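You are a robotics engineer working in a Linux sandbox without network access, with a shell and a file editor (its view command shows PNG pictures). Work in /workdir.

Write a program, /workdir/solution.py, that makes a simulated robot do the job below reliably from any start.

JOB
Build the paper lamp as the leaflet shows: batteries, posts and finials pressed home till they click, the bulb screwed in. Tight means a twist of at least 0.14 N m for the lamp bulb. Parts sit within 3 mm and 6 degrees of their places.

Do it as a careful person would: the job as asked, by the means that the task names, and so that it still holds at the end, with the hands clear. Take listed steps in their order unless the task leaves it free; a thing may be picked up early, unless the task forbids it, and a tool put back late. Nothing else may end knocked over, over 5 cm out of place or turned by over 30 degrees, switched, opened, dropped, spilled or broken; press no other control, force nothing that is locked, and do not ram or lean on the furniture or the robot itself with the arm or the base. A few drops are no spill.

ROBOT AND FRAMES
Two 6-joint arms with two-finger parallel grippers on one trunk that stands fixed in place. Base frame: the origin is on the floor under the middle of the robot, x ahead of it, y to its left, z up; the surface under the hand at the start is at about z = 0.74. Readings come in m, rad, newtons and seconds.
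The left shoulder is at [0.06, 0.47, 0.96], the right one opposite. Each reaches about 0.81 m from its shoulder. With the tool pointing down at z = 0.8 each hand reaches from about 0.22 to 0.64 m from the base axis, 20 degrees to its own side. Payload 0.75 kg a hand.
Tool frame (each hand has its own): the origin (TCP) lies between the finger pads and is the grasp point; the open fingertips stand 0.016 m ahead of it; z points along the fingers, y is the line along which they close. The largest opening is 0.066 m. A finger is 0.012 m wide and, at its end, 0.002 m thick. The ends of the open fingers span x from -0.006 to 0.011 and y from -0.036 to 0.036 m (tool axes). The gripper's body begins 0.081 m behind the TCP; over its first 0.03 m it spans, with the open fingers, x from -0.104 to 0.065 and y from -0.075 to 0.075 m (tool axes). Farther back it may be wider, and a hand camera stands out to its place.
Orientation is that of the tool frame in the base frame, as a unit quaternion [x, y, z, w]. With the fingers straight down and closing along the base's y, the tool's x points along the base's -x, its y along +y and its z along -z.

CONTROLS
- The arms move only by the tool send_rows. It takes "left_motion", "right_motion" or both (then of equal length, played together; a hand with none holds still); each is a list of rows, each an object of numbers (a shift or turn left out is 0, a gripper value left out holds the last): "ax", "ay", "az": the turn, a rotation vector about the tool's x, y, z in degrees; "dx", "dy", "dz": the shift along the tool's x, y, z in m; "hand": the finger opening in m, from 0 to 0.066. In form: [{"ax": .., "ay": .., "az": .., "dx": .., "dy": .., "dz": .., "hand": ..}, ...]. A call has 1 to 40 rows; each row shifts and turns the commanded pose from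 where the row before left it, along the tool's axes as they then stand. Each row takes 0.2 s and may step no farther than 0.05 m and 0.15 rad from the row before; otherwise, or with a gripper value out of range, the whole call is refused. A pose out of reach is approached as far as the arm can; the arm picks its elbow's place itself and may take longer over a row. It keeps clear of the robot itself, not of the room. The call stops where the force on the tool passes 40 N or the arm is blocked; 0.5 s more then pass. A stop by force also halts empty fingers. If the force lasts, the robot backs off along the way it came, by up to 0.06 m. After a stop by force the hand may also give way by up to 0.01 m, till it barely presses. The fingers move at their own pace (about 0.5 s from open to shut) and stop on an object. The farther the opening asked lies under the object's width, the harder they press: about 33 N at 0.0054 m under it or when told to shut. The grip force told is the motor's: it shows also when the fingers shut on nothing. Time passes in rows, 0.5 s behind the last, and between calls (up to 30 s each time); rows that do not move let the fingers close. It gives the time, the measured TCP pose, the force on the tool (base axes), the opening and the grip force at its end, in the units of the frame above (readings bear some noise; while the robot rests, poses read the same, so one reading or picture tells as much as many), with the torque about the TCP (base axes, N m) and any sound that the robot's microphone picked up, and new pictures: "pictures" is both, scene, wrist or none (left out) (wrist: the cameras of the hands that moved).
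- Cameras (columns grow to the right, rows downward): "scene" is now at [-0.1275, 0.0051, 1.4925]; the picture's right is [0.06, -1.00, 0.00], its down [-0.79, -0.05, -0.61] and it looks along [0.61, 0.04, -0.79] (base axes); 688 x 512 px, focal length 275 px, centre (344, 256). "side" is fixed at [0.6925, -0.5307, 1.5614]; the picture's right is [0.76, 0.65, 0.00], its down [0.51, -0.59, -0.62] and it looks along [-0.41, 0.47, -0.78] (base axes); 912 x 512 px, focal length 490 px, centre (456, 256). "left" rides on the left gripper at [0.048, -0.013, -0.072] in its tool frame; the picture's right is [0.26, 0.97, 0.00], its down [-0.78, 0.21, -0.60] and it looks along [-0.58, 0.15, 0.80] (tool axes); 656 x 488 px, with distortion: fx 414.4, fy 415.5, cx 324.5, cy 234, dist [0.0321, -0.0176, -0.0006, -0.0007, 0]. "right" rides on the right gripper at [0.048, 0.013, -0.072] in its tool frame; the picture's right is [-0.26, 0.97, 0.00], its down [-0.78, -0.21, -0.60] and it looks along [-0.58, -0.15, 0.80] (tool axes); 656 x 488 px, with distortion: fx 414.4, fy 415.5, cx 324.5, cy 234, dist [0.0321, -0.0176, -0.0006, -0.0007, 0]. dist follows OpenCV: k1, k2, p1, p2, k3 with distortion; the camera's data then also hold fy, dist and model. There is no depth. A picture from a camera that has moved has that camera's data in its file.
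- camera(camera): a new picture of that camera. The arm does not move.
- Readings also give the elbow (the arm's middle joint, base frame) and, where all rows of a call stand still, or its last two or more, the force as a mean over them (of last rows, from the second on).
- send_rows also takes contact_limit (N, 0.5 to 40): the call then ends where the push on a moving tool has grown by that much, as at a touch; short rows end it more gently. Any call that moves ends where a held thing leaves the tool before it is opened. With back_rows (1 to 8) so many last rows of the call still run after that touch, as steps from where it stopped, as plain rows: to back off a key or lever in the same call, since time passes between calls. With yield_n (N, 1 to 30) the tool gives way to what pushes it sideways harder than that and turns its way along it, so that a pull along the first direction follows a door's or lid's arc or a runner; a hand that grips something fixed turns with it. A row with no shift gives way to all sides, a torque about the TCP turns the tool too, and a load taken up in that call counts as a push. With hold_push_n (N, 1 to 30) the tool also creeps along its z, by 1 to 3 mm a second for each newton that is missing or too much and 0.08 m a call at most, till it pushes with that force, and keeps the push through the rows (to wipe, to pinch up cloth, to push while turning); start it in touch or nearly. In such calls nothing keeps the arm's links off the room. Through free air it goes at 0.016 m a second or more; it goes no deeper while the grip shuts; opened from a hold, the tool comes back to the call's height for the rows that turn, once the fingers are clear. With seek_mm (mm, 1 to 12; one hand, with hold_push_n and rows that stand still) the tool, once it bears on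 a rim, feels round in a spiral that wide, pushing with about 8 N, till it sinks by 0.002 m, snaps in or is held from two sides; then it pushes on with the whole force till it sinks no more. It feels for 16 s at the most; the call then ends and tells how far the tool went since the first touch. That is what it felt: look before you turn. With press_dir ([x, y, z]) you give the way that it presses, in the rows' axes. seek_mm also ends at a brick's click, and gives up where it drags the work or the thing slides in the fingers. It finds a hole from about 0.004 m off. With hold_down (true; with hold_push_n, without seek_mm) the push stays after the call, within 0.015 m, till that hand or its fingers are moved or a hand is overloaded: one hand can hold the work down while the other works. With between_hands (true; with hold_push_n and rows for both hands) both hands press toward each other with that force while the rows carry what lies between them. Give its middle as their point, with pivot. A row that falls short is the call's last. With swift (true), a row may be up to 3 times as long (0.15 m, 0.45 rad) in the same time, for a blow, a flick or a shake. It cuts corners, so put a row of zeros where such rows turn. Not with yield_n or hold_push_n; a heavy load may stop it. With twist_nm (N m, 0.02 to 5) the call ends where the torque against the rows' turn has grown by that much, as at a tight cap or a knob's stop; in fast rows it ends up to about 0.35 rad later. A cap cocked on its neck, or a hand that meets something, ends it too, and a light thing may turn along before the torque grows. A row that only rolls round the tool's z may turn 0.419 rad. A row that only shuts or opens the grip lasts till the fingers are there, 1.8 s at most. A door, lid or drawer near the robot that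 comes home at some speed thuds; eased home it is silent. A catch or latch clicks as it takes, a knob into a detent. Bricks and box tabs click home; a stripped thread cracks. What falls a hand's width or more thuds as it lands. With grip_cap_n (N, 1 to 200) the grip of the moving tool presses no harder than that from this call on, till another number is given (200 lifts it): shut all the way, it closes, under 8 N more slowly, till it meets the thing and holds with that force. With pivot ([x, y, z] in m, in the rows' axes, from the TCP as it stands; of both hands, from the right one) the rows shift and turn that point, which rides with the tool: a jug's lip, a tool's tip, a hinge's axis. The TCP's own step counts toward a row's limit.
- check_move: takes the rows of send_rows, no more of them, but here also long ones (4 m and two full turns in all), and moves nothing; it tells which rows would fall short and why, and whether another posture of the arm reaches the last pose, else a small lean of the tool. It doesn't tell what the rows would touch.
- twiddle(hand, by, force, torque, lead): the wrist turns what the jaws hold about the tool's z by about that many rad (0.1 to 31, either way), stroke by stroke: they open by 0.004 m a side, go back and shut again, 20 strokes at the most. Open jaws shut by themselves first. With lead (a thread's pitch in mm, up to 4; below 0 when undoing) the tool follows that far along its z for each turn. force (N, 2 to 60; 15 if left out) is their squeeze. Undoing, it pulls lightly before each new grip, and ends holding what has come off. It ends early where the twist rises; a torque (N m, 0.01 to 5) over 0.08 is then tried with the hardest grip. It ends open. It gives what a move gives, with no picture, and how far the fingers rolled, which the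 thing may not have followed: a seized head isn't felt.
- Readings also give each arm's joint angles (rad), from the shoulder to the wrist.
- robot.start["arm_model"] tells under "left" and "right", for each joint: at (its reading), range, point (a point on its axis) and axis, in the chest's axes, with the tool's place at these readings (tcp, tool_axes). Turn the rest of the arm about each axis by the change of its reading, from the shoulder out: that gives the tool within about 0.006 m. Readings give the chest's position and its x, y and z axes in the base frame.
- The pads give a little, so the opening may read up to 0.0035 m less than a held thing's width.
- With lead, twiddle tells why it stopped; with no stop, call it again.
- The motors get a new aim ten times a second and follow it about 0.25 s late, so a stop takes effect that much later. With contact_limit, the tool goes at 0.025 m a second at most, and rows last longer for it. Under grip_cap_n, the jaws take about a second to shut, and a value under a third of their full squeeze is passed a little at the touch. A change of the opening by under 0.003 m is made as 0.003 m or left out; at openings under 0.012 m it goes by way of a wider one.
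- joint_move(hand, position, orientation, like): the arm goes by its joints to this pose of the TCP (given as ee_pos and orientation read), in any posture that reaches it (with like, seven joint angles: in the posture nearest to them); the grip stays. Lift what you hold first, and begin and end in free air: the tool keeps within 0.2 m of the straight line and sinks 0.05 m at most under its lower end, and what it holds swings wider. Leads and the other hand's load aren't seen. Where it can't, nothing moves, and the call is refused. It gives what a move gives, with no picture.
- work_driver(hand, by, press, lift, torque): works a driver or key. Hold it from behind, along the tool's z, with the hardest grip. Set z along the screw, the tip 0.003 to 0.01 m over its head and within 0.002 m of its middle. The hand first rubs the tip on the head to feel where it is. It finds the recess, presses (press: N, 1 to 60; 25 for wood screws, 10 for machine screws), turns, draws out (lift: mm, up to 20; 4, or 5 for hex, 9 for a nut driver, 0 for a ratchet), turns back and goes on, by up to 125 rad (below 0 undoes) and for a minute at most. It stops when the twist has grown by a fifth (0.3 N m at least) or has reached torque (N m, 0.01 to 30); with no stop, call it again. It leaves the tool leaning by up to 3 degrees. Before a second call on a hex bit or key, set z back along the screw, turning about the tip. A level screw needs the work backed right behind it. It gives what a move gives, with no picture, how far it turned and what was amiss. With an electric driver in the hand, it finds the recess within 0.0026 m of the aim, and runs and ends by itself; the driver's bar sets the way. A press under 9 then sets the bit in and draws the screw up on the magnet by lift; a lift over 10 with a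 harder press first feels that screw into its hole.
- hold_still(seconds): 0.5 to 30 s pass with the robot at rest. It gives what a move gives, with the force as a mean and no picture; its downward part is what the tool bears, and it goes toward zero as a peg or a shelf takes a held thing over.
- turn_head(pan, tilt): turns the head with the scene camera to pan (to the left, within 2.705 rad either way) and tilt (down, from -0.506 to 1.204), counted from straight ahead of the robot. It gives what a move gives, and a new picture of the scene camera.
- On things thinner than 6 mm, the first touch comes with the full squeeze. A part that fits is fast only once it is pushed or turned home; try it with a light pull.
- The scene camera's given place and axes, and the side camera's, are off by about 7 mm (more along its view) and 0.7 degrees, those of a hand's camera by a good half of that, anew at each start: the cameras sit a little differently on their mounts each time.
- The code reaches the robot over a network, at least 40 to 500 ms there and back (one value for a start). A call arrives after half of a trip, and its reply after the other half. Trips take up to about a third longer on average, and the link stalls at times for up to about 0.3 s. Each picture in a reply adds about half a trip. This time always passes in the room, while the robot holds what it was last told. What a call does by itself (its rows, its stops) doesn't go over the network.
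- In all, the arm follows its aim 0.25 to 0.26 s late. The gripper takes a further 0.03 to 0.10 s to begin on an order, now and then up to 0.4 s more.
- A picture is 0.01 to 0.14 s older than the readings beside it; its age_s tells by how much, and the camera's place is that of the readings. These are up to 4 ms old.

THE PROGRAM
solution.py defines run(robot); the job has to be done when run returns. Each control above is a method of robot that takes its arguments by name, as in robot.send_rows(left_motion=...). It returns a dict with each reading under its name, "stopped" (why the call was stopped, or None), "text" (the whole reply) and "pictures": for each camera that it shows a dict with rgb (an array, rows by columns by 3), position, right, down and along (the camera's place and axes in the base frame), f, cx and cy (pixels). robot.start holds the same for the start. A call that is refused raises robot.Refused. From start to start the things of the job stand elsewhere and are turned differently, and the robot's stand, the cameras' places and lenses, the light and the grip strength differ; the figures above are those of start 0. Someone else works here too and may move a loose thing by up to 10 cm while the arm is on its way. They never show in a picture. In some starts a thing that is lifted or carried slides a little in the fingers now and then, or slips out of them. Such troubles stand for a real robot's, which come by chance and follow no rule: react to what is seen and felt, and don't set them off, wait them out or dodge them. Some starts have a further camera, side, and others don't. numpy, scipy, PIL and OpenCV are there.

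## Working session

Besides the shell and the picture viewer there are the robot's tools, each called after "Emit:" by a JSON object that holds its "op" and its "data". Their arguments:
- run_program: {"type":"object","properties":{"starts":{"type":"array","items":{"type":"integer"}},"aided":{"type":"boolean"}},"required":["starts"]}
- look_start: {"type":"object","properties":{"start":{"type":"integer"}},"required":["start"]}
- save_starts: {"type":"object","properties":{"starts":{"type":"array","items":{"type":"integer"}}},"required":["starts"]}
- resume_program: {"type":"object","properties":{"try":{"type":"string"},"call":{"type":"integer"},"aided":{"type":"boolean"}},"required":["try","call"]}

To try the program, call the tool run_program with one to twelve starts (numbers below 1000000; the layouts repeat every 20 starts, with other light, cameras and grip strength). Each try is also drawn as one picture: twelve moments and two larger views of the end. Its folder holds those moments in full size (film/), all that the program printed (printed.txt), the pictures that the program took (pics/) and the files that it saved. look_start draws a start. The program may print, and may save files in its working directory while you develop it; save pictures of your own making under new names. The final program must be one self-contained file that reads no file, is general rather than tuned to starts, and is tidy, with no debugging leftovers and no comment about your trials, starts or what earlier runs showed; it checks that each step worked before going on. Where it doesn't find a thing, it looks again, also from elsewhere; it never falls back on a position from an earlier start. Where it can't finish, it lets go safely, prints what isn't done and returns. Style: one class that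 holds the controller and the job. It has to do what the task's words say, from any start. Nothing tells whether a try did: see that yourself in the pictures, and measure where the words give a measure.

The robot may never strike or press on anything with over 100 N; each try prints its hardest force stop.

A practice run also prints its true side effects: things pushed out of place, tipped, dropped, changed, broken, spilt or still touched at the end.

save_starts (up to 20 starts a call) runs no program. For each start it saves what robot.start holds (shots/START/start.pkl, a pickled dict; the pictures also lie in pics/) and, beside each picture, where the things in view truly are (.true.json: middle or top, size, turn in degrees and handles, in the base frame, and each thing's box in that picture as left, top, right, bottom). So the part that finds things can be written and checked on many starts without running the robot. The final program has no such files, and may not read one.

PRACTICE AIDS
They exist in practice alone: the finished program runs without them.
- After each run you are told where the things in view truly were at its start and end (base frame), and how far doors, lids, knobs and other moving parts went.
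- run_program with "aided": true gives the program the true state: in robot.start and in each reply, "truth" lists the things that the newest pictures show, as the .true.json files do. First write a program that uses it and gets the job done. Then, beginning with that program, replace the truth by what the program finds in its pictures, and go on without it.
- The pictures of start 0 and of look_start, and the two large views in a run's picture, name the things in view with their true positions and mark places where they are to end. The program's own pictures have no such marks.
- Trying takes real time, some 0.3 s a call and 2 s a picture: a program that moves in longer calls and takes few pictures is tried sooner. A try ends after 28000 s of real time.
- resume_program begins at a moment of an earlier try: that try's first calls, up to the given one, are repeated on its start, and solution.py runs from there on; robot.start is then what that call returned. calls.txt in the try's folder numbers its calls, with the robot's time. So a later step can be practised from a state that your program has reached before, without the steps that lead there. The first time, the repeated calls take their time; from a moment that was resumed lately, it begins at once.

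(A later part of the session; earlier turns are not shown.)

```bash
cd /workdir && sed -n 1,360p src/job.py
```

```text
    def park(self, arm):
        if np.abs(arm.joints - PARKED).max() > 0.1:
            self.travel(arm, PARKED)

    # ------------------------------------------------------------ planning

    @property
    def margin(self):
        """The room that a plan has to leave; less after each setback."""
        return 0.0025 * 0.7 ** self.setbacks

    def best_pose(self, arm, poses, jaws, rise, things, margin):
        """Of these poses of the tool, the merit and number of the one where a part is best taken or left.

        After setbacks chance has a say, so that other ways get tried."""
        options, best = [], None
        skin = np.vstack([fingers_skin(jaws.opening), fingers_skin(jaws.width)])
        for number, T in enumerate(poses):
            stops = [self.joints_for(arm, T)]
            if slack(stops[0]) > 20 * margin:
                stops += [self.joints_for(arm, near) for near in (T @ shift(0, 0, -BACK), shift(0, 0, rise) @ T)]
                if min(map(slack, stops)) > 20 * margin and np.ptp(stops, axis=0).max() < 1.4:
                    luck = self.rng.normal(0, 0.1 * self.setbacks)
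                    options.append((min(*map(slack, stops), 0.4) / 0.4 + 0.2 * slack(stops[0]) + luck, number, stops))
        for ease, number, stops in sorted(options, key=lambda option: -option[0]):
            if best is not None and ease + 1 < best[0]:
                break
            fingers = moved(shift(*(0.0045 * poses[number][2, :3])), skin)
            room = min(self.clearance(arm, q, things, fingers) for q in stops)
            if room > margin and (best is None or ease + min(room / 0.008, 1) > best[0]):
                best = ease + min(room / 0.008, 1), number
        return best

    def picks(self, arm, kind, T, choice, things):
        """The grips out of the choice, each turned its best way, with which the arm can take a part that lies at T."""
        found = []
        for bonus, grip in choice:
            turned = [G for G in kind.ways @ grip if abs(T[2] @ G[:, 1]) < kind.askew and T[2] @ G[:, 2] < 0.2]
            best = self.best_pose(arm, [T @ G for G in turned], jaws_for(kind, grip), kind.lift, things, 0.8 * self.margin)
            if best is not None:
                found.append(Record(merit=best[0] + bonus, arm=arm, grip=turned[best[1]]))
        return found

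    def holds_on(self, part):
        """The ways in which the free hands can take a part."""
        things = self.surroundings(self.left, [part], other_arm=False)
        return [hold for arm in self.arms if arm.held is None
                for hold in self.picks(arm, part.model, placed(part), part.model.grips, things)]

    def ending(self, arm, part, grip, seat, margin):
        """How well the arm can seat a part that it holds so, turned which way, and how far the part slides by itself."""
        kind, things = part.model, self.surroundings(arm, [part], other_arm=False)
        goals = seat @ kind.ways
        for slide in kind.slides:
            poses = [shift(0, 0, slide) @ self.base.T @ goal @ grip for goal in goals]
            best = self.best_pose(arm, poses, jaws_for(kind, grip), kind.hover + 0.02 - slide, things, margin)
            if best is not None:
                return Record(merit=best[0] - 50 * slide, goal=goals[best[1]], slide=slide)
        return None

    def plans(self, part, holds, seat, margin):
        """Ways to get a part to its seat from these holds, each with the step that follows the taking."""
        direct = [Record(merit=hold.merit + end.merit - 4 * hold.arm.stuck, part=part, hold=hold,
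                         step=partial(self.put_in, hold.arm, end.goal, end.slide))
                  for hold in holds for end in [self.ending(hold.arm, part, hold.grip, seat, margin)] if end]
        if not holds or any(plan.hold.arm.stuck < 2 for plan in direct):
            return direct
        ends = [Record(merit=bonus + end.merit, arm=arm, grip=grip) for arm in self.arms for bonus, grip in part.model.grips
                for end in [self.ending(arm, part, grip, seat, self.margin)] if end]
        holds, ends = (sorted(options, key=lambda option: -option.merit) for options in (holds, ends))
        return (self.plan_rests if part.model.lays else self.plan_passes)(part, holds, ends, margin) or direct

    def resting_places(self, part):
        """Chance poses in which the part could rest on a free spot of the mat."""
        kind, things = part.model, self.surroundings(self.left, [part, self.fixtures[0]], other_arm=False)
        spots = [(x, y) for x in np.arange(-0.215, 0.07, 0.015) for y in np.arange(-0.37, 0.38, 0.015)
                 if gap(np.array([[x, y, 0.02, 0.0], [x, y, 0.04, 0.0]]), things, 0.15) > kind.radius + 0.01]
        for _ in range(3000 * bool(spots)):
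            R, height, _ = kind.rests[self.rng.integers(max(kind.lays, 1))]
            yield pose(rz(self.rng.uniform(0, 2 * np.pi)) @ R, (*self.rng.choice(spots), height)) @ shift(*-np.array(kind.heart))

    def layings(self, hold, kind, T, things):
        """The merit and the part's pose, if it can be laid down at T from this hold."""
        squared = pose(rz(np.arctan2(hold.grip[0, 1], hold.grip[1, 1]))) @ hold.grip if len(kind.ways) > 4 else hold.grip
        return [(put.merit, T @ put.grip @ inverse(hold.grip)) for put in self.picks(hold.arm, kind, T, [(0, squared)], things)]

    def plan_rests(self, part, holds, ends, margin):
        """Ways to lay the part down on the mat so that it can be taken anew with one of these grips."""
        kind, things, plans = part.model, self.surroundings(self.left, [part], other_arm=False), []
        for trial, T in enumerate(self.resting_places(part)):
            if len(plans) * trial > 1500:
                break
            hold = holds[int(len(holds) * self.rng.random() ** 2)]
            for merit, rest in self.layings(hold, kind, T, things):
                later = [pick.merit + end.merit for end in ends[:10] for pick in self.picks(end.arm, kind, T, [(0, end.grip)], things)]
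                if later:
                    plans.append(Record(merit=(hold.merit + merit + max(later)) / 2 - 4, part=part, hold=hold,
                                        step=partial(self.lay_down, hold.arm, rest)))
        return plans

    def plan_passes(self, part, holds, ends, margin):
        """Ways to pass the part to the other hand, which takes it with one of these grips."""
        kind, things, plans = part.model, self.surroundings(self.left, [part], other_arm=False), []
        pairs = [(hold, end, grip) for hold in holds for end in ends if end.arm is not hold.arm for grip in kind.ways @ end.grip]
        taker = np.vstack([fingers_skin(kind.opening), GRIPPER_SKIN])
        for hold, end, grip in sorted(pairs, key=lambda pair: -pair[0].merit - pair[1].merit):
            if hold.grip[:3, 2] @ grip[:3, 2] > 0.5:
                continue
            if gap(moved(grip, taker), obstacles(hand_boxes(hold.grip, kind.opening))) < 0.008 + margin:
                continue
            places = []
            for T in (pose(rz(turn), place) for place in MEETING_PLACES for turn in ALL_WAYS):
                stops = [(arm, self.joints_for(arm, T @ G @ shift(0, 0, -back)))
                         for arm, G in ((hold.arm, hold.grip), (end.arm, grip)) for back in (0, BACK)]
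                places.append((min(slack(q) for _, q in stops), T, stops))
            for ease, T, stops in sorted(places, key=lambda place: -place[0])[:12]:
                room = min(gap(moved(T, shell(kind.boxes, 0.02)), things),
                           *(self.clearance(arm, q, things, fingers_skin(kind.opening)) for arm, q in stops))
                if ease > 48 * self.margin and room > 0.02:
                    plans.append(Record(merit=hold.merit + end.merit + min(ease, 0.4) - 4, part=part, hold=hold,
                                        step=partial(self.pass_over, hold.arm, T, grip)))
                    break
            if len(plans) > 3:
                break
        return plans

    def panel_ease(self, T):
        """The joints' slack at the panel that is hardest to reach when the base lies at T."""
        return max(merit + min(slack(self.joints_for(arm, shift(0, 0, height) @ T @ PANEL.seats[0] @ way @ grip)) for height in (0, PANEL.hover))
                   for arm in self.arms for way in PANEL.ways for merit, grip in FAR_PANEL_GRIPS)

    # ------------------------------------------------------------ finding

    def view(self, arm, spot, distance, heading, pitch):
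        """Brings the arm's camera to look at a spot, as near to this direction as it gets."""
        wish = rz(heading) @ ry(pitch) @ [1, 0, 0]
        self.travel(arm, self.vantage(arm, [spot], distance, lambda along: 4 * along @ wish), OPEN)

    def visit(self, spot, pitch):
        """Brings a free hand near enough to look at a spot from a chance side, and tells which hand."""
        arm = self.left if spot[1] + self.rng.normal(0, 0.06) > 0 else self.right
        arm = arm if arm.held is None else self.other(arm)
        self.attempt(self.view, arm, spot, 0.25, self.rng.uniform(0, 2 * np.pi), pitch)
        return arm

    def survey(self):
        """Finds the kit and the loose parts, and learns the arms' errors on the way."""
        self.locate_kit()
        for arm in self.arms:
            self.attempt(self.park, arm)
        for arm in self.arms:
            for number, (x, y, distance, heading, pitch) in enumerate(SURVEY):
                self.attempt(self.view, arm, (x, -arm.side * y, 0.035), distance, arm.side * heading, pitch)
                if number == 0:
                    self.measure_mount(arm)
                self.scan(arm)
            self.attempt(self.park, arm)
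        for kind in self.wanted():
            self.search_for(kind)

    def search_for(self, kind, near=()):
        """Looks for a missing part, first at these places, then all over the mat from changing sides."""
        spots = [place[:2] for place in near] * 3 + [(x, y) for y in (0, -0.2, -0.38, 0.2, 0.36) for x in (-0.16, 0.02)] * 2
        for x, y in spots:
            if not among(kind, self.wanted()):
                break
            self.scan(self.visit((x, y, 0.02), 1.25))

    def find_again(self, part, seat):
        """Seeks a part that has gone astray: where it last rested or in its seat if it was over these, else anywhere."""
        kind, last = part.model, apply(placed(part), part.model.heart)
        part.astray, part.missed, part.parent = False, 0, None
        goal = self.base.T @ self.nearest_way(part, seat)
        for T, sunk in ((shift(0, 0, 0.003) @ goal, 0.004), (part.origin, 0.001)):
            heart = apply(T, kind.heart)
            for tilt in (0.02, 0.04, 0.08, 0.02) if np.hypot(*(heart - last)[:2]) < 0.05 else ():
                part.T = T
                arm = self.visit(heart + [0, 0, 0.8 * kind.heart[2]], 0.8)
                self.doubt(part, variances(0.001, 0.001, sunk, tilt, tilt, 0.02))
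                if self.borne_out(self.look(arm, focus=[part]), part, 0.55):
                    part.origin = part.T
                    return
        if kind is PANEL:
            part.astray = True
            raise RuntimeError('a panel is not in sight')
        self.parts = [other for other in self.parts if other is not part]
        self.search_for(kind, [last])

    def find_base(self, *poses):
        """Finds the base anew: at one of these poses, or else anywhere near."""
        doubt, nearly = variances(0.008, 0.008, 1e-4, 1e-4, 1e-4, 0.08), variances(0.002, 0.002, 2e-4, 0.001, 0.001, 0.02)
        for _ in range(3):
            chance = [self.base.T @ nudge(self.rng.normal(0, (0.05, 0.05, 0, 0, 0, 0.15))) for _ in range(60)]
            arm = self.visit(self.base.T[:3, 3], 1.1)
            self.loosen(self.base, variances(0.003, 0.003, 0, 0, 0, 0.04))
            result = self.pin_down([arm], self.base, [(0.6, T, doubt) for T in (*poses, *chance)], nearly)
            self.note('base', self.base.T[:3, 3], logm(self.base.T[:3, :3]))
            if self.borne_out(result, self.base, 0.55):
                self.base.astray = False
                return
        raise RuntimeError('the base is not in sight')

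    def see_held(self, arm, slide=0.0003, turn=0.005, alone=False):
        """Finds anew how the part lies in the jaws, allowing for a slight slide and turn, and for a sudden large one.

        A panel that is only seen edge on can't tell of a large one."""
        part, arms = arm.held, [arm] if alone else self.arms
        if self.has_dropped(arm):
            raise RuntimeError(f'the {part.model.name} slipped out of the jaws')
        self.loosen(part, self.pad_doubt(part, slide, turn))
        wide, pad = self.pad_doubt(part, 0.008, 0.25), shift(*PAD)
        rivals = [(0.75, part.T, self.pad_doubt(part, 0.004, 0.08)), (0.45, part.T, wide)]
        rivals += [(0.3, pad @ pose(ry(turn)) @ inverse(pad) @ part.T, wide) for turn in (0.5, -0.5, 1, -1, 1.5, -1.5)]
        eyes = np.array([(inverse(placed(part)) @ placed(seer.camera))[:3, 3] for seer in arms]) - part.model.heart
        if part.model is PANEL and (np.abs(eyes[:, 1]) < 0.35 * np.linalg.norm(eyes, axis=1)).all():
            rivals = []
        return self.pin_down(arms, part, rivals, self.pad_doubt(part, 0.001, 0.02, 0.0004, part.model.twist))

    def observe(self, arm, marks):
        """Brings the other hand's camera to see these points from beside this hand, and looks at the held part."""
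        kind, other, across = arm.held.model, self.other(arm), arm.tool.T[:3, 1]
        self.relax(arm)
        for distance in (0.15 + kind.span, 0.26 + kind.span):
            with suppress(RuntimeError):
                self.travel(other, self.vantage(other, marks, distance,
                                                lambda along: 1.5 * abs(along @ across) - 2 * abs(along[2] + 0.45), [arm.held]), OPEN)
                break
        else:
            self.note('no observer')
            self.park(other)
        return self.see_held(arm, 0.002, 0.04)

    def inspect(self, arm):
        """Looks at the held part from the side, where it is."""
        arm.course = [arm.tool.T]
        self.observe(arm, apply(placed(arm.held), [arm.held.model.heart]))

    def watch(self, arm, goal):
        """Brings the other hand's camera to see the held part enter its seat."""
        kind = arm.held.model
        arm.course = [self.over(arm, goal, height) for height in np.arange(0, kind.hover, 0.04)]
        marks = apply(self.base.T @ goal, [(x, 0, kind.entry + z) for x in (-kind.span, kind.span) for z in (0.002, 0.015)])
        share, amount = support(self.observe(arm, marks), [self.base])
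        self.note('base share', share, amount)
        if amount > 60 and share < 0.25:
            self.base.astray = True
            raise RuntimeError('the base is not where it was')

    def nearest_way(self, part, seat):
        R = (inverse(self.base.T) @ placed(part))[:3, :3]
        return max(seat @ part.model.ways, key=lambda goal: (goal[:3, :3] * R).sum())

    def misfit(self, part, seat):
        """How far the part is beside and above its seat, and its highest corner; its tilt; and whether it is safely in."""
        kind, D = part.model, inverse(self.base.T @ self.nearest_way(part, seat)) @ placed(part)
        beside, above, corner = np.hypot(*D[:2, 3]), D[2, 3], D[2, 3] + kind.span * np.hypot(*D[2, :2])
        askew = np.arccos(min(D[2, 2], 1)) if len(kind.ways) > 4 else np.linalg.norm(logm(D[:3, :3]))
        self.note_misfit(kind, D)
        return Record(beside=beside, above=above, corner=corner, askew=askew, inside=corner < kind.secure and beside < 0.005 and askew < 0.2)

    # ------------------------------------------------------------ handling

    @staticmethod
    def has_dropped(arm):
        return arm.held is not None and arm.width < max(0.4 * arm.jaws.width, arm.jaws.width - 0.006)

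    def shut(self, arm, jaws, harder=0.0):
        """Shuts the jaws, and tells whether a thing of the expected width is between them."""
        arm.jaws = jaws
        self.send(arm, [{'hand': 0.0}], grip_cap_n=jaws.squeeze + harder)
        self.note('closed', arm.width)
        return max(0.4 * jaws.width, jaws.width - 0.004) < arm.width < jaws.width + 0.003

    def grasp(self, arm, part, grip):
        """Comes up to the part, sees that it is there, and shuts the jaws on it."""
        kind, jaws, giver = part.model, jaws_for(part.model, grip), self.holder(part)
        self.travel(arm, self.joints_for(arm, placed(part) @ grip @ shift(0, 0, -BACK)), jaws.opening)
        for back in (BACK, 0.015):
            if back < BACK:
                self.glide(arm, placed(part) @ grip @ shift(0, 0, -back), rest=1)
            if giver:
                self.see_held(giver, 0.001, 0.02)
                continue
            if part.loose or back == BACK:
                self.loosen(part, self.resting_doubt(kind, part.T, 0.002, 0.04) if part.loose else variances(kind.play))
            result = self.look(arm, focus=[part])
            if part.loose and back == BACK and among(kind, (FINIAL, POST)) and self.reconsider(result.sights[0].view, part):
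                raise RuntimeError(f'the {kind.name} lies another way round than it seemed')
            if not self.borne_out(result, part, (0.4 if part.loose else 0.27) * 0.9 ** self.setbacks, if_hidden=True):
                part.astray = True
                raise RuntimeError(f'the {kind.name} is not where it was')
        self.settle(arm, placed(part) @ grip)
        self.note('at part', arm.name, (apply(arm.tool.T, PAD) - apply(placed(part) @ grip, PAD)) * 1e3)
        if not self.shut(arm, jaws):
            part.astray = not giver
            raise RuntimeError(f'the jaws missed the {kind.name}')

    def attach(self, arm, part, grip):
        """Enters a part as held. The jaws have centred it and squared it to the pads."""
        pad = shift(*PAD)
        error = offset(arm.tool.T @ pad, placed(part) @ grip @ pad) * [1, 0, 1, 0, 1, 0]
        part.T, part.parent, arm.held = pad @ nudge(error) @ inverse(grip @ pad), arm.tool, part
        self.doubt(part, self.pad_doubt(part, 0.001, 0.02, 0.0004, part.model.twist))

    def let_go(self, arm):
        """Opens the jaws and draws the hand back along its fingers."""
        self.relax(arm, REST_FORCE * (arm.held is not None))
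        self.send(arm, [{'hand': min(max(arm.jaws.opening, arm.width + 0.008), OPEN)}, {}])
        part, arm.held, arm.jaws, arm.course, arm.stuck = arm.held, None, None, [], 0
        if part is not None:
            part.T, part.parent, part.clicked = placed(part), None, self.clicked
            self.doubt(part, variances([0.0015] * 3, [0.02] * 3))
        self.attempt(self.glide, arm, arm.tool.T @ shift(0, 0, -BACK))

    def take(self, arm, part, grip):
        self.park(self.other(arm))
        self.grasp(arm, part, grip)
        part.origin, self.clicked = placed(part), False
        self.attach(arm, part, grip)

    def lift(self, arm):
        """Lifts the held part clear of what is round it. If it sticks, it is let go."""
        part, start = arm.held, arm.tool.T.copy()
        things, skin = self.surroundings(arm), moved(placed(part), shell(part.model.boxes, 0.012))
        height = next((height for height in np.arange(part.model.lift, 0.2, 0.01) if gap(moved(shift(0, 0, height), skin), things) > 0.003
                       or height > part.model.hover + 0.01), part.model.lift)
        for goal in np.linspace(0, height, int(height / 0.02) + 2)[1:]:
            reply = self.glide(arm, shift(0, 0, goal) @ start, step=0.004, free=False)
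            self.note('lift', goal, (arm.tool.T - start)[:3, 3] * 1e3, reply[arm.name + '_force'])
            if not self.has_dropped(arm) and (reply['stopped'] or arm.tool.T[2, 3] < start[2, 3] + goal - 0.009):
                self.glide(arm, start, step=0.004, free=False)
                self.let_go(arm)
                part.astray = True
                raise RuntimeError(f'the {part.model.name} sticks')
            if self.has_dropped(arm):
                break
        self.see_held(arm, 0.001, 0.03, alone=True)

    def lay_down(self, arm, rest):
        part = arm.held
        self.travel(arm, self.joints_for(arm, shift(0, 0, part.model.lift) @ rest @ inverse(part.T)))
        self.see_held(arm, 0.001, 0.03, alone=True)
        self.glide(arm, shift(0, 0, 0.008) @ rest @ inverse(part.T), free=False)
        self.glide(arm, shift(0, 0, -0.002) @ rest @ inverse(part.T), step=0.003, rest=1, free=False)
        self.let_go(arm)
        part.T, part.origin, part.loose = rest, rest, True
        self.doubt(part, self.resting_doubt(part.model, rest, 0.003, 0.08))
        part.astray = not self.borne_out(self.look(arm, focus=[part]), part, 0.4)

    def pass_over(self, giver, place, grip):
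        part, taker = giver.held, self.other(giver)
        self.travel(giver, self.joints_for(giver, place @ inverse(part.T)))
        self.inspect(giver)
        self.grasp(taker, part, grip)
        self.attach(taker, part, grip)
        giver.held = None
        self.let_go(giver)
        self.see_held(taker, 0.0005, 0.02)
        taker.course = [taker.tool.T]
```

```bash
cd /workdir && sed -n 361,714p src/job.py
```

```text
        self.park(giver)

    def over(self, arm, goal, height):
        """The pose of the tool that holds its part this high over the goal; a round part keeps its turn."""
        D = shift(0, 0, height) @ self.base.T @ goal
        if len(arm.held.model.ways) > 4:
            D[:3, :3] = upright(placed(arm.held))[:3, :3]
        return D @ inverse(arm.held.T)

    def press(self, arm, force):
        """Presses the held part straight down for a moment, and sees where that has left it."""
        self.play(arm, [arm.joints] * 4, rest=2, force=np.linspace(0.25, 1, 4) * force, free=False, tries=1)
        self.note('pressed', force, self.reply[arm.name + '_force'], self.reply[arm.name + '_wrist_torque'], self.clicked)
        self.relax(arm, REST_FORCE)
        self.loosen(self.base, variances(0.0005, 0.0005, 0, 0, 0, 0.004))
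        self.see_held(arm, 0.0007, 0.02)

    def back_out(self, arm, goal, height):
        """Draws the held part straight up, till it is clear of the opening at this height."""
        self.note('RETRY')
        rise = height + 0.005 - min(self.misfit(arm.held, goal).above, height)
        self.glide(arm, shift(0, 0, rise) @ arm.tool.T, step=0.004, free=False)
        self.see_held(arm, 0.0007, 0.03)

    def thread(self, arm, goal, height, stray):
        """Lowers the held part through the opening that it meets at this height, and tells whether it went in."""
        part, aside = arm.held, shift(*self.rng.normal(0, stray, 2), 0)
        for _ in range(2):
            if self.misfit(part, goal).askew > 0.25:
                raise RuntimeError(f'the {part.model.name} has turned in the jaws')
            self.glide(arm, self.over(arm, goal, height + 0.007), step=0.005, rest=1)
            self.see_held(arm)
            if self.misfit(part, goal).beside < 0.0015:
                break
        depth = np.clip(0.08 * height, 0.007, 0.012)
        self.glide(arm, *(aside @ self.over(arm, goal, height + way) for way in (0.0055, -depth)), step=0.002, rest=1, free=False)
        self.see_held(arm, 0.0007, 0.03)
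        for force, least in ((5, -0.002), (9, 0.001)):
            fit = self.misfit(part, goal)
            if least < height - fit.corner < 0.005 and fit.beside < 0.003 and not self.clicked:
                self.press(arm, force)
        fit = self.misfit(part, goal)
        if self.clicked or (fit.corner < height - 0.004 and fit.beside < 0.004 and fit.askew < 0.15):
            return True
        self.back_out(arm, goal, height)
        return False

    def put_in(self, arm, goal, slide):
        """Brings the held part over its seat, threads it in and sends it home."""
        kind = arm.held.model
        self.travel(arm, self.joints_for(arm, shift(0, 0, kind.hover + 0.022) @ self.base.T @ goal @ inverse(arm.held.T)))
        self.clicked = False
        self.watch(arm, goal)
        for height in sorted({kind.hover, kind.entry}, reverse=True):
            if not any(self.thread(arm, goal, height, 0.0004 * attempt) for attempt in range(5)):
                raise RuntimeError(f'the {kind.name} does not go in')
        if kind is BULB:
            return self.let_go(arm)
        self.send_home(arm, goal, slide)

    def straighten(self, arm, goal):
        """Brings the pads back in line with the seat, if they drag the part aside in it."""
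        part, pads = arm.held, apply(arm.tool.T, PAD)
        miss = (apply(self.base.T @ self.nearest_way(part, goal) @ inverse(placed(part)), pads) - pads) * [1, 1, 0]
        if np.linalg.norm(miss) > 0.002:
            self.note('STRAIGHTEN', miss * 1e3)
            self.glide(arm, shift(*miss) @ arm.tool.T, step=0.002, rest=1, free=False)

    def send_home(self, arm, goal, slide=0):
        """Lowers a part that has entered its seat to the bottom, presses it home, lets go and checks."""
        part, kind = arm.held, arm.held.model
        fit = self.misfit(part, goal)
        while fit.above > slide + (0.005 if kind.push else 0.002) and not self.clicked:
            step = min(fit.above - slide, 0.032)
            self.glide(arm, self.over(arm, goal, fit.above - step), step=0.004, rest=1, free=False)
            self.see_held(arm, 0.0007, 0.02)
            before, fit = fit, self.misfit(part, goal)
            if before.above - fit.above < 0.5 * step or fit.beside > 0.005:
                break
        for force in np.array([1, 1.3, 1.6, 1.9]) * kind.push if kind.push else (4, 8):
            if not fit.inside or (self.clicked if kind.push else fit.above < 0.001 + 1.4 * slide):
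                break
            if kind.push:
                self.straighten(arm, goal)
            self.press(arm, force)
            fit = self.misfit(part, goal)
        if not self.clicked and not fit.inside:
            self.back_out(arm, goal, kind.hover)
            raise RuntimeError(f'the {kind.name} does not go down')
        self.let_go(arm)
        part.loose, part.origin, part.pushes = False, part.T, part.pushes + 1
        seated = variances([0.001] * 3, [0.01] * 3)
        part.astray = not self.borne_out(self.pin_down(self.arms, part, [(0.85, self.base.T @ goal, seated)], seated), part, 0.25)

    def is_home(self, part, seat):
        fit = self.misfit(part, seat)
        if part.model is BULB or not fit.inside:
            return False
        if part.model.push:
            return part.clicked or (part.pushes > 1 and fit.above < 0.0008)
        return fit.above < 0.002 + 0.0003 * part.pushes and fit.beside < 0.003 and fit.askew < 0.08

    def fix(self, part, seat):
        """Enters a part as built in."""
        part.T, part.parent, part.done = self.nearest_way(part, seat), self.base, True
        self.doubt(part, variances([0.0003] * 3, [0.004] * 3))
        self.note('DONE', part.model.name)

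    def swing(self, arm, T, bulb, width, margin, steps=18, aside=np.zeros(3)):
        """Joint readings that swing the tool from T clockwise round the socket, and a little aside, as far as the arm gets."""
        things, path = self.surroundings(arm, [bulb], other_arm=False), []
        for step in range(steps):
            turn = self.base.T @ pose(rz(-SWING_STEP * step)) @ inverse(self.base.T)
            q = self.joints_for(arm, shift(*(aside * min(step / 4, 1))) @ turn @ T)
            if slack(q) < margin or self.clearance(arm, q, things, fingers_skin(width)) < 0.006:
                break
            if path and np.abs(q - path[-1]).max() > 0.45:
                break
            path.append(q)
        return path

    def stroke(self, arm, bulb, steps, place):
        """Turns the bulb once, bearing down and drawing the base back to its place. Tells the twist at the end, friction and all."""
        path = self.swing(arm, arm.tool.T, bulb, BULB.width, 0.04, steps, np.clip(place - self.base.T[:3, 3], -0.002, 0.002) * [1, 1, 0])
        if len(path) < 4:
            raise RuntimeError('there is no room to turn the bulb')
        reply = self.play(arm, [arm.joints] * 2 + path, rest=3, force=5, free=False)
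        bulb.T[2, 3] = max(bulb.T[2, 3] - THREAD_LEAD * SWING_STEP * len(path) / (2 * np.pi), BULB.seats[0][2, 3])
        torque = np.array(reply[arm.name + '_wrist_torque'])
        twist = torque @ (UP - forward(arm.side, arm.joints)[:3, 2]) / 2
        self.note('stroke', len(path), twist, reply[arm.name + '_force'], torque, arm.width, 'q2', min(q[2] for q in path), 'base', self.base.T[:2, 3], logm(self.base.T[:3, :3])[2])
        return None if reply['stopped'] else twist

    def screw_in(self, bulb, seat):
        """Turns the bulb stroke by stroke till the pads slip on it against a twist well beyond what is asked.

        The first strokes tell the joints' friction. If the pads slip too early, they squeeze harder."""
        bulb.T, bulb.parent, bulb.loose = shift(0, 0, self.misfit(bulb, seat).above) @ seat, self.base, False
        starts = [(sum(min(q[2] / NEARLY_STRAIGHT, 1) for q in self.swing(arm, placed(bulb) @ grip, bulb, BULB.opening, 0.18))
                   - 6 * np.hypot(*grip[:2, 2]), arm, grip)
                  for arm in self.arms for _, first in BULB_TURNING_GRIPS for grip in BULB.ways @ first]
        _, arm, grip = max(starts, key=lambda start: start[0] + self.rng.normal(0, self.setbacks))
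        self.park(self.other(arm))
        self.doubt(bulb, variances(0.0005, 0.0005, 0.0015, 0.02, 0.02, 0.001))
        self.grasp(arm, bulb, grip)
        twists, tight, stalled, harder, place = [], 0, 0, 0.0, self.base.T[:3, 3]
        for _ in range(45):
            stalled += self.misfit(bulb, seat).above < 0.0006
            steps = 8 if tight or stalled else 18
            twist = self.stroke(arm, bulb, steps, place)
            self.relax(arm)
            self.send(arm, [{'hand': BULB.opening}])
            if twist is not None:
                twists.append(twist)
                friction = min(np.median(twists[:5]), 0.18) if len(twists) > 3 else 0.15
                tight = tight + 1 if twist - friction > np.interp(stalled, (8, 20), (0.17, 0.08)) else 0
                start = self.base.T @ shift(*bulb.T[:3, 3]) @ grip
                self.play(arm, self.swing(arm, start, bulb, BULB.opening, 0.05, steps)[::-2] or [arm.joints], rest=1)
            self.loosen(self.base, variances(0.0015, 0.0015, 0, 0, 0, 0.03))
            self.loosen(bulb, variances(0, 0, 0.001, 0.003, 0.003, 0))
            self.look(arm, focus=[self.base, bulb])
            if tight >= 2 and self.misfit(bulb, seat).above < 0.0025 + 0.0005 * (tight - 2):
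                self.let_go(arm)
                return self.fix(bulb, seat)
            self.settle(arm, self.base.T @ shift(*bulb.T[:3, 3]) @ grip)
            harder = min(harder + 2.5 * (stalled > 3 and not tight), 10)
            if not self.shut(arm, BULB, harder):
                bulb.astray = True
                raise RuntimeError('the jaws missed the bulb')
        raise RuntimeError('the bulb does not get tight')

    def base_way(self, goal):
        """The poses of the base as it is first slid and then turned to the goal."""
        slid = pose(self.base.T[:3, :3], goal[:3, 3])
        return [self.base.T, slid, slid @ nudge(offset(slid, goal) / 2), goal]

    def better_place(self):
        """A pose near the base's first one that brings the far panel within easier reach, if there is need and room."""
        ease, now = self.panel_ease(self.base.T), logm(self.base.T[:3, :3])[2]
        self.note('ease', ease)
        if ease > 0.22:
            return None
        built = [part for part in self.parts if rides_on(part, self.base)]
        things, skin = self.surroundings(self.left, built + self.fixtures[:1], other_arm=False), shell(BASE.boxes, 0.012)
        goals = [(ease + 0.02, None)]
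        for (x, y), turn in product(BASE_SHIFTS, np.arange(-4, 6) * 0.092):
            goal = pose(rz(turn), (x, y, self.base.T[2, 3]))
            room = min(gap(moved(T, skin), things) for T in self.base_way(goal)[1:])
            if room > 0.005:
                effort = np.linalg.norm((goal - self.base.T)[:2, 3]) + 0.1 * abs(turn - now)
                goals.append((min(self.panel_ease(goal), 0.32) - effort + 3 * min(room, 0.015) - 0.045, goal))
        return max(goals, key=lambda option: option[0])[1]

    def base_holds(self, goal):
        """The ways to hold the base on its way. The arm bears it best with the elbow well bent, and not bending further."""
        things = self.surroundings(self.left, [self.base], other_arm=False)
        for arm, grip in [(arm, G) for arm in self.arms if arm.held is None for _, grip in BASE.grips for G in BASE.ways @ grip]:
            stops = np.array([self.joints_for(arm, T @ grip) for T in self.base_way(goal)])
            if min(map(slack, stops)) > 24 * self.margin and np.ptp(stops, axis=0).max() < 1.5:
                best = self.best_pose(arm, [self.base.T @ grip], BASE, 0.0, things, self.margin)
                if best is not None:
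                    bending = np.maximum(np.diff(stops[1:, 2]) + 0.005, 0).sum()
                    yield Record(merit=best[0] + 3 * min(*stops[:, 2], 1.0) - 15 * bending, arm=arm, grip=grip)

    def make_room(self):
        """Shifts and turns the base a little while the far panel is out of easy reach."""
        for _ in range(3):
            goal = self.better_place()
            if goal is None:
                return
            self.note('ROOM', goal[:3, 3], logm(goal[:3, :3]), self.panel_ease(goal))
            hold = max(self.base_holds(goal), key=lambda hold: hold.merit, default=None)
            if hold is None:
                raise RuntimeError('the base is out of reach')
            self.note('HOLD', hold.arm.name, hold.grip[:3, 2], *[self.joints_for(hold.arm, T @ hold.grip).round(2) for T in self.base_way(goal)])
            self.move_base(hold.arm, hold.grip, goal)

    def move_base(self, arm, grip, goal):
        """Takes the base by its socket, slides it, and turns it with most of its weight off the mat."""
        self.park(self.other(arm))
        self.grasp(arm, self.base, grip)
        way, up = self.base_way(goal), shift(0, 0, 0.003)
        _, slid, _, end = way @ inverse(self.base.T) @ arm.tool.T
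        self.base.astray = True
        for T, pull in ((slid, 3), (up @ slid, 6), (up @ end, 6), (end, 0)):
            for _ in range(3):
                if not self.glide(arm, T, step=0.003, rest=2, force=-pull, free=False, tries=1)['stopped']:
                    break
            self.note('carried', (T - arm.tool.T)[:3, 3] * 1e3, logm(T[:3, :3] @ arm.tool.T[:3, :3].T), self.reply[arm.name + '_force'])
        self.base.T = goal
        self.let_go(arm)
        self.find_base(*way[::-1])

    # ------------------------------------------------------------ the job

    def attempt(self, step, *arguments):
        """Does a step, and tells whether it went through."""
        try:
            step(*arguments)
            return True
        except (RuntimeError, np.linalg.LinAlgError, self.robot.Refused) as trouble:
            print(f'Setback: {trouble}.')
            self.note('SETBACK', trouble)
            return False

    def free_hands(self, seat=None):
        """Opens jaws that have nothing to carry."""
        for arm in self.arms:
            arm.course = []
            if self.has_dropped(arm):
                arm.held.astray = True
            if arm.jaws is not None:
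                if arm.held is None or arm.held.astray or (seat is not None and self.misfit(arm.held, seat).inside):
                    self.let_go(arm)

    def advance(self, kind, seat):
        """Does the next step toward getting a part of this kind into the seat, from wherever things are."""
        self.free_hands(seat)
        for part in self.parts[1:]:
            if not part.done:
                self.loosen(part, 0.1 * variances(part.model.play))
        if self.base.astray:
            self.find_base()
        for part in [part for part in self.parts if part.astray]:
            self.find_again(part, seat)
        spare = [part for part in self.parts if part.model is kind and not part.done]
        for arm in self.arms:
            if arm.held is not None:
                if kind is BULB and self.setbacks < 3:
                    self.make_room()
                return self.carry_on(arm, seat)
        for part in spare:
            if self.is_home(part, seat):
                return self.fix(part, seat)
            if self.misfit(part, seat).inside:
                return self.screw_in(part, seat) if kind is BULB else self.push_again(part, seat)
        plans = [plan for part in spare for plan in self.plans(part, self.holds_on(part), seat, self.margin)]
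        if not plans:
            self.search_for(kind)
            for part in self.parts:
                part.astray = part.loose and self.setbacks in (2, 7) and (part.model is kind or self.setbacks > 2)
            raise RuntimeError(f'no {kind.name} is within reach')
        plan = max(plans, key=lambda plan: plan.merit)
        self.note('TAKE', kind.name, plan.part.T[:3, 3], plan.hold.arm.name, 'z', plan.hold.grip[:3, 2], 'at', apply(plan.hold.grip, PAD), plan.step.func.__name__, plan.merit)
        self.take(plan.hold.arm, plan.part, plan.hold.grip)
        self.lift(plan.hold.arm)

    def carry_on(self, arm, seat):
        """Does the best next step with the part in the hand."""
        plans = self.plans(arm.held, [Record(merit=0, arm=arm, grip=inverse(arm.held.T))], seat, 0.0)
        arm.stuck += 1
        if not plans:
            self.inspect(arm)
            raise RuntimeError(f'no way leads on with the {arm.held.model.name}')
        plan = max(plans, key=lambda plan: plan.merit)
        self.note('STEP', plan.step.func.__name__, arm.name, plan.merit, plan.step.args[-1] if plan.step.func == self.put_in else '')
        plan.step()

    def push_again(self, part, seat):
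        """Grips a part that is in its seat but not home and pushes it on; if that is no use, takes it out."""
        hold = max(self.holds_on(part), key=lambda hold: hold.merit, default=None)
        if hold is None:
            raise RuntimeError(f'the {part.model.name} is not home and cannot be gripped')
        self.note('AGAIN', part.model.name, part.pushes)
        goal, part.loose = self.nearest_way(part, seat), False
        self.take(hold.arm, part, hold.grip)
        if part.pushes > 2:
            part.pushes = 0
            return self.lift(hold.arm)
        self.watch(hold.arm, goal)
        self.send_home(hold.arm, goal)

    def built(self, kind):
        return sum(part.model is kind and part.done for part in self.parts)

    def install(self, kind, number):
        self.setbacks = 0
        for _ in range(45):
            self.setbacks += not self.attempt(self.advance, kind, kind.seats[number])
            if self.built(kind) > number:
                return
            if self.setbacks > 12:
                break
        raise RuntimeError(f'{kind.name} {number + 1} could not be put in')

    def put_away(self, arm):
        """Lays the held part back where it came from, or else on a free spot of the mat."""
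        part, hold = arm.held, Record(arm=arm, grip=inverse(arm.held.T))
        things = self.surroundings(arm, other_arm=False)
        for T in [part.origin, *self.resting_places(part)]:
            for _, rest in self.layings(hold, part.model, T, things):
                if self.attempt(self.lay_down, arm, rest) or arm.held is None or self.has_dropped(arm):
                    return

    def assemble(self):
        self.survey()
        self.attempt(self.make_room)
        for kind in STEPS:
            for number in range(len(kind.seats)):
                self.install(kind, number)

    def build(self):
        """Does the job, and leaves the hands empty and clear."""
        finished = self.attempt(self.assemble)
        self.attempt(self.free_hands)
        for arm in self.arms:
            if arm.held is not None:
                self.attempt(self.put_away, arm)
        self.attempt(self.free_hands)
        for arm in self.arms:
            if self.base is not None:
                self.attempt(self.park, arm)
        missing = [f'{len(kind.seats) - self.built(kind)} x {kind.name}' for kind in STEPS if self.built(kind) < len(kind.seats)]
        print('The lamp is built.' if finished else f'Not put in: {", ".join(missing)}.')
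```

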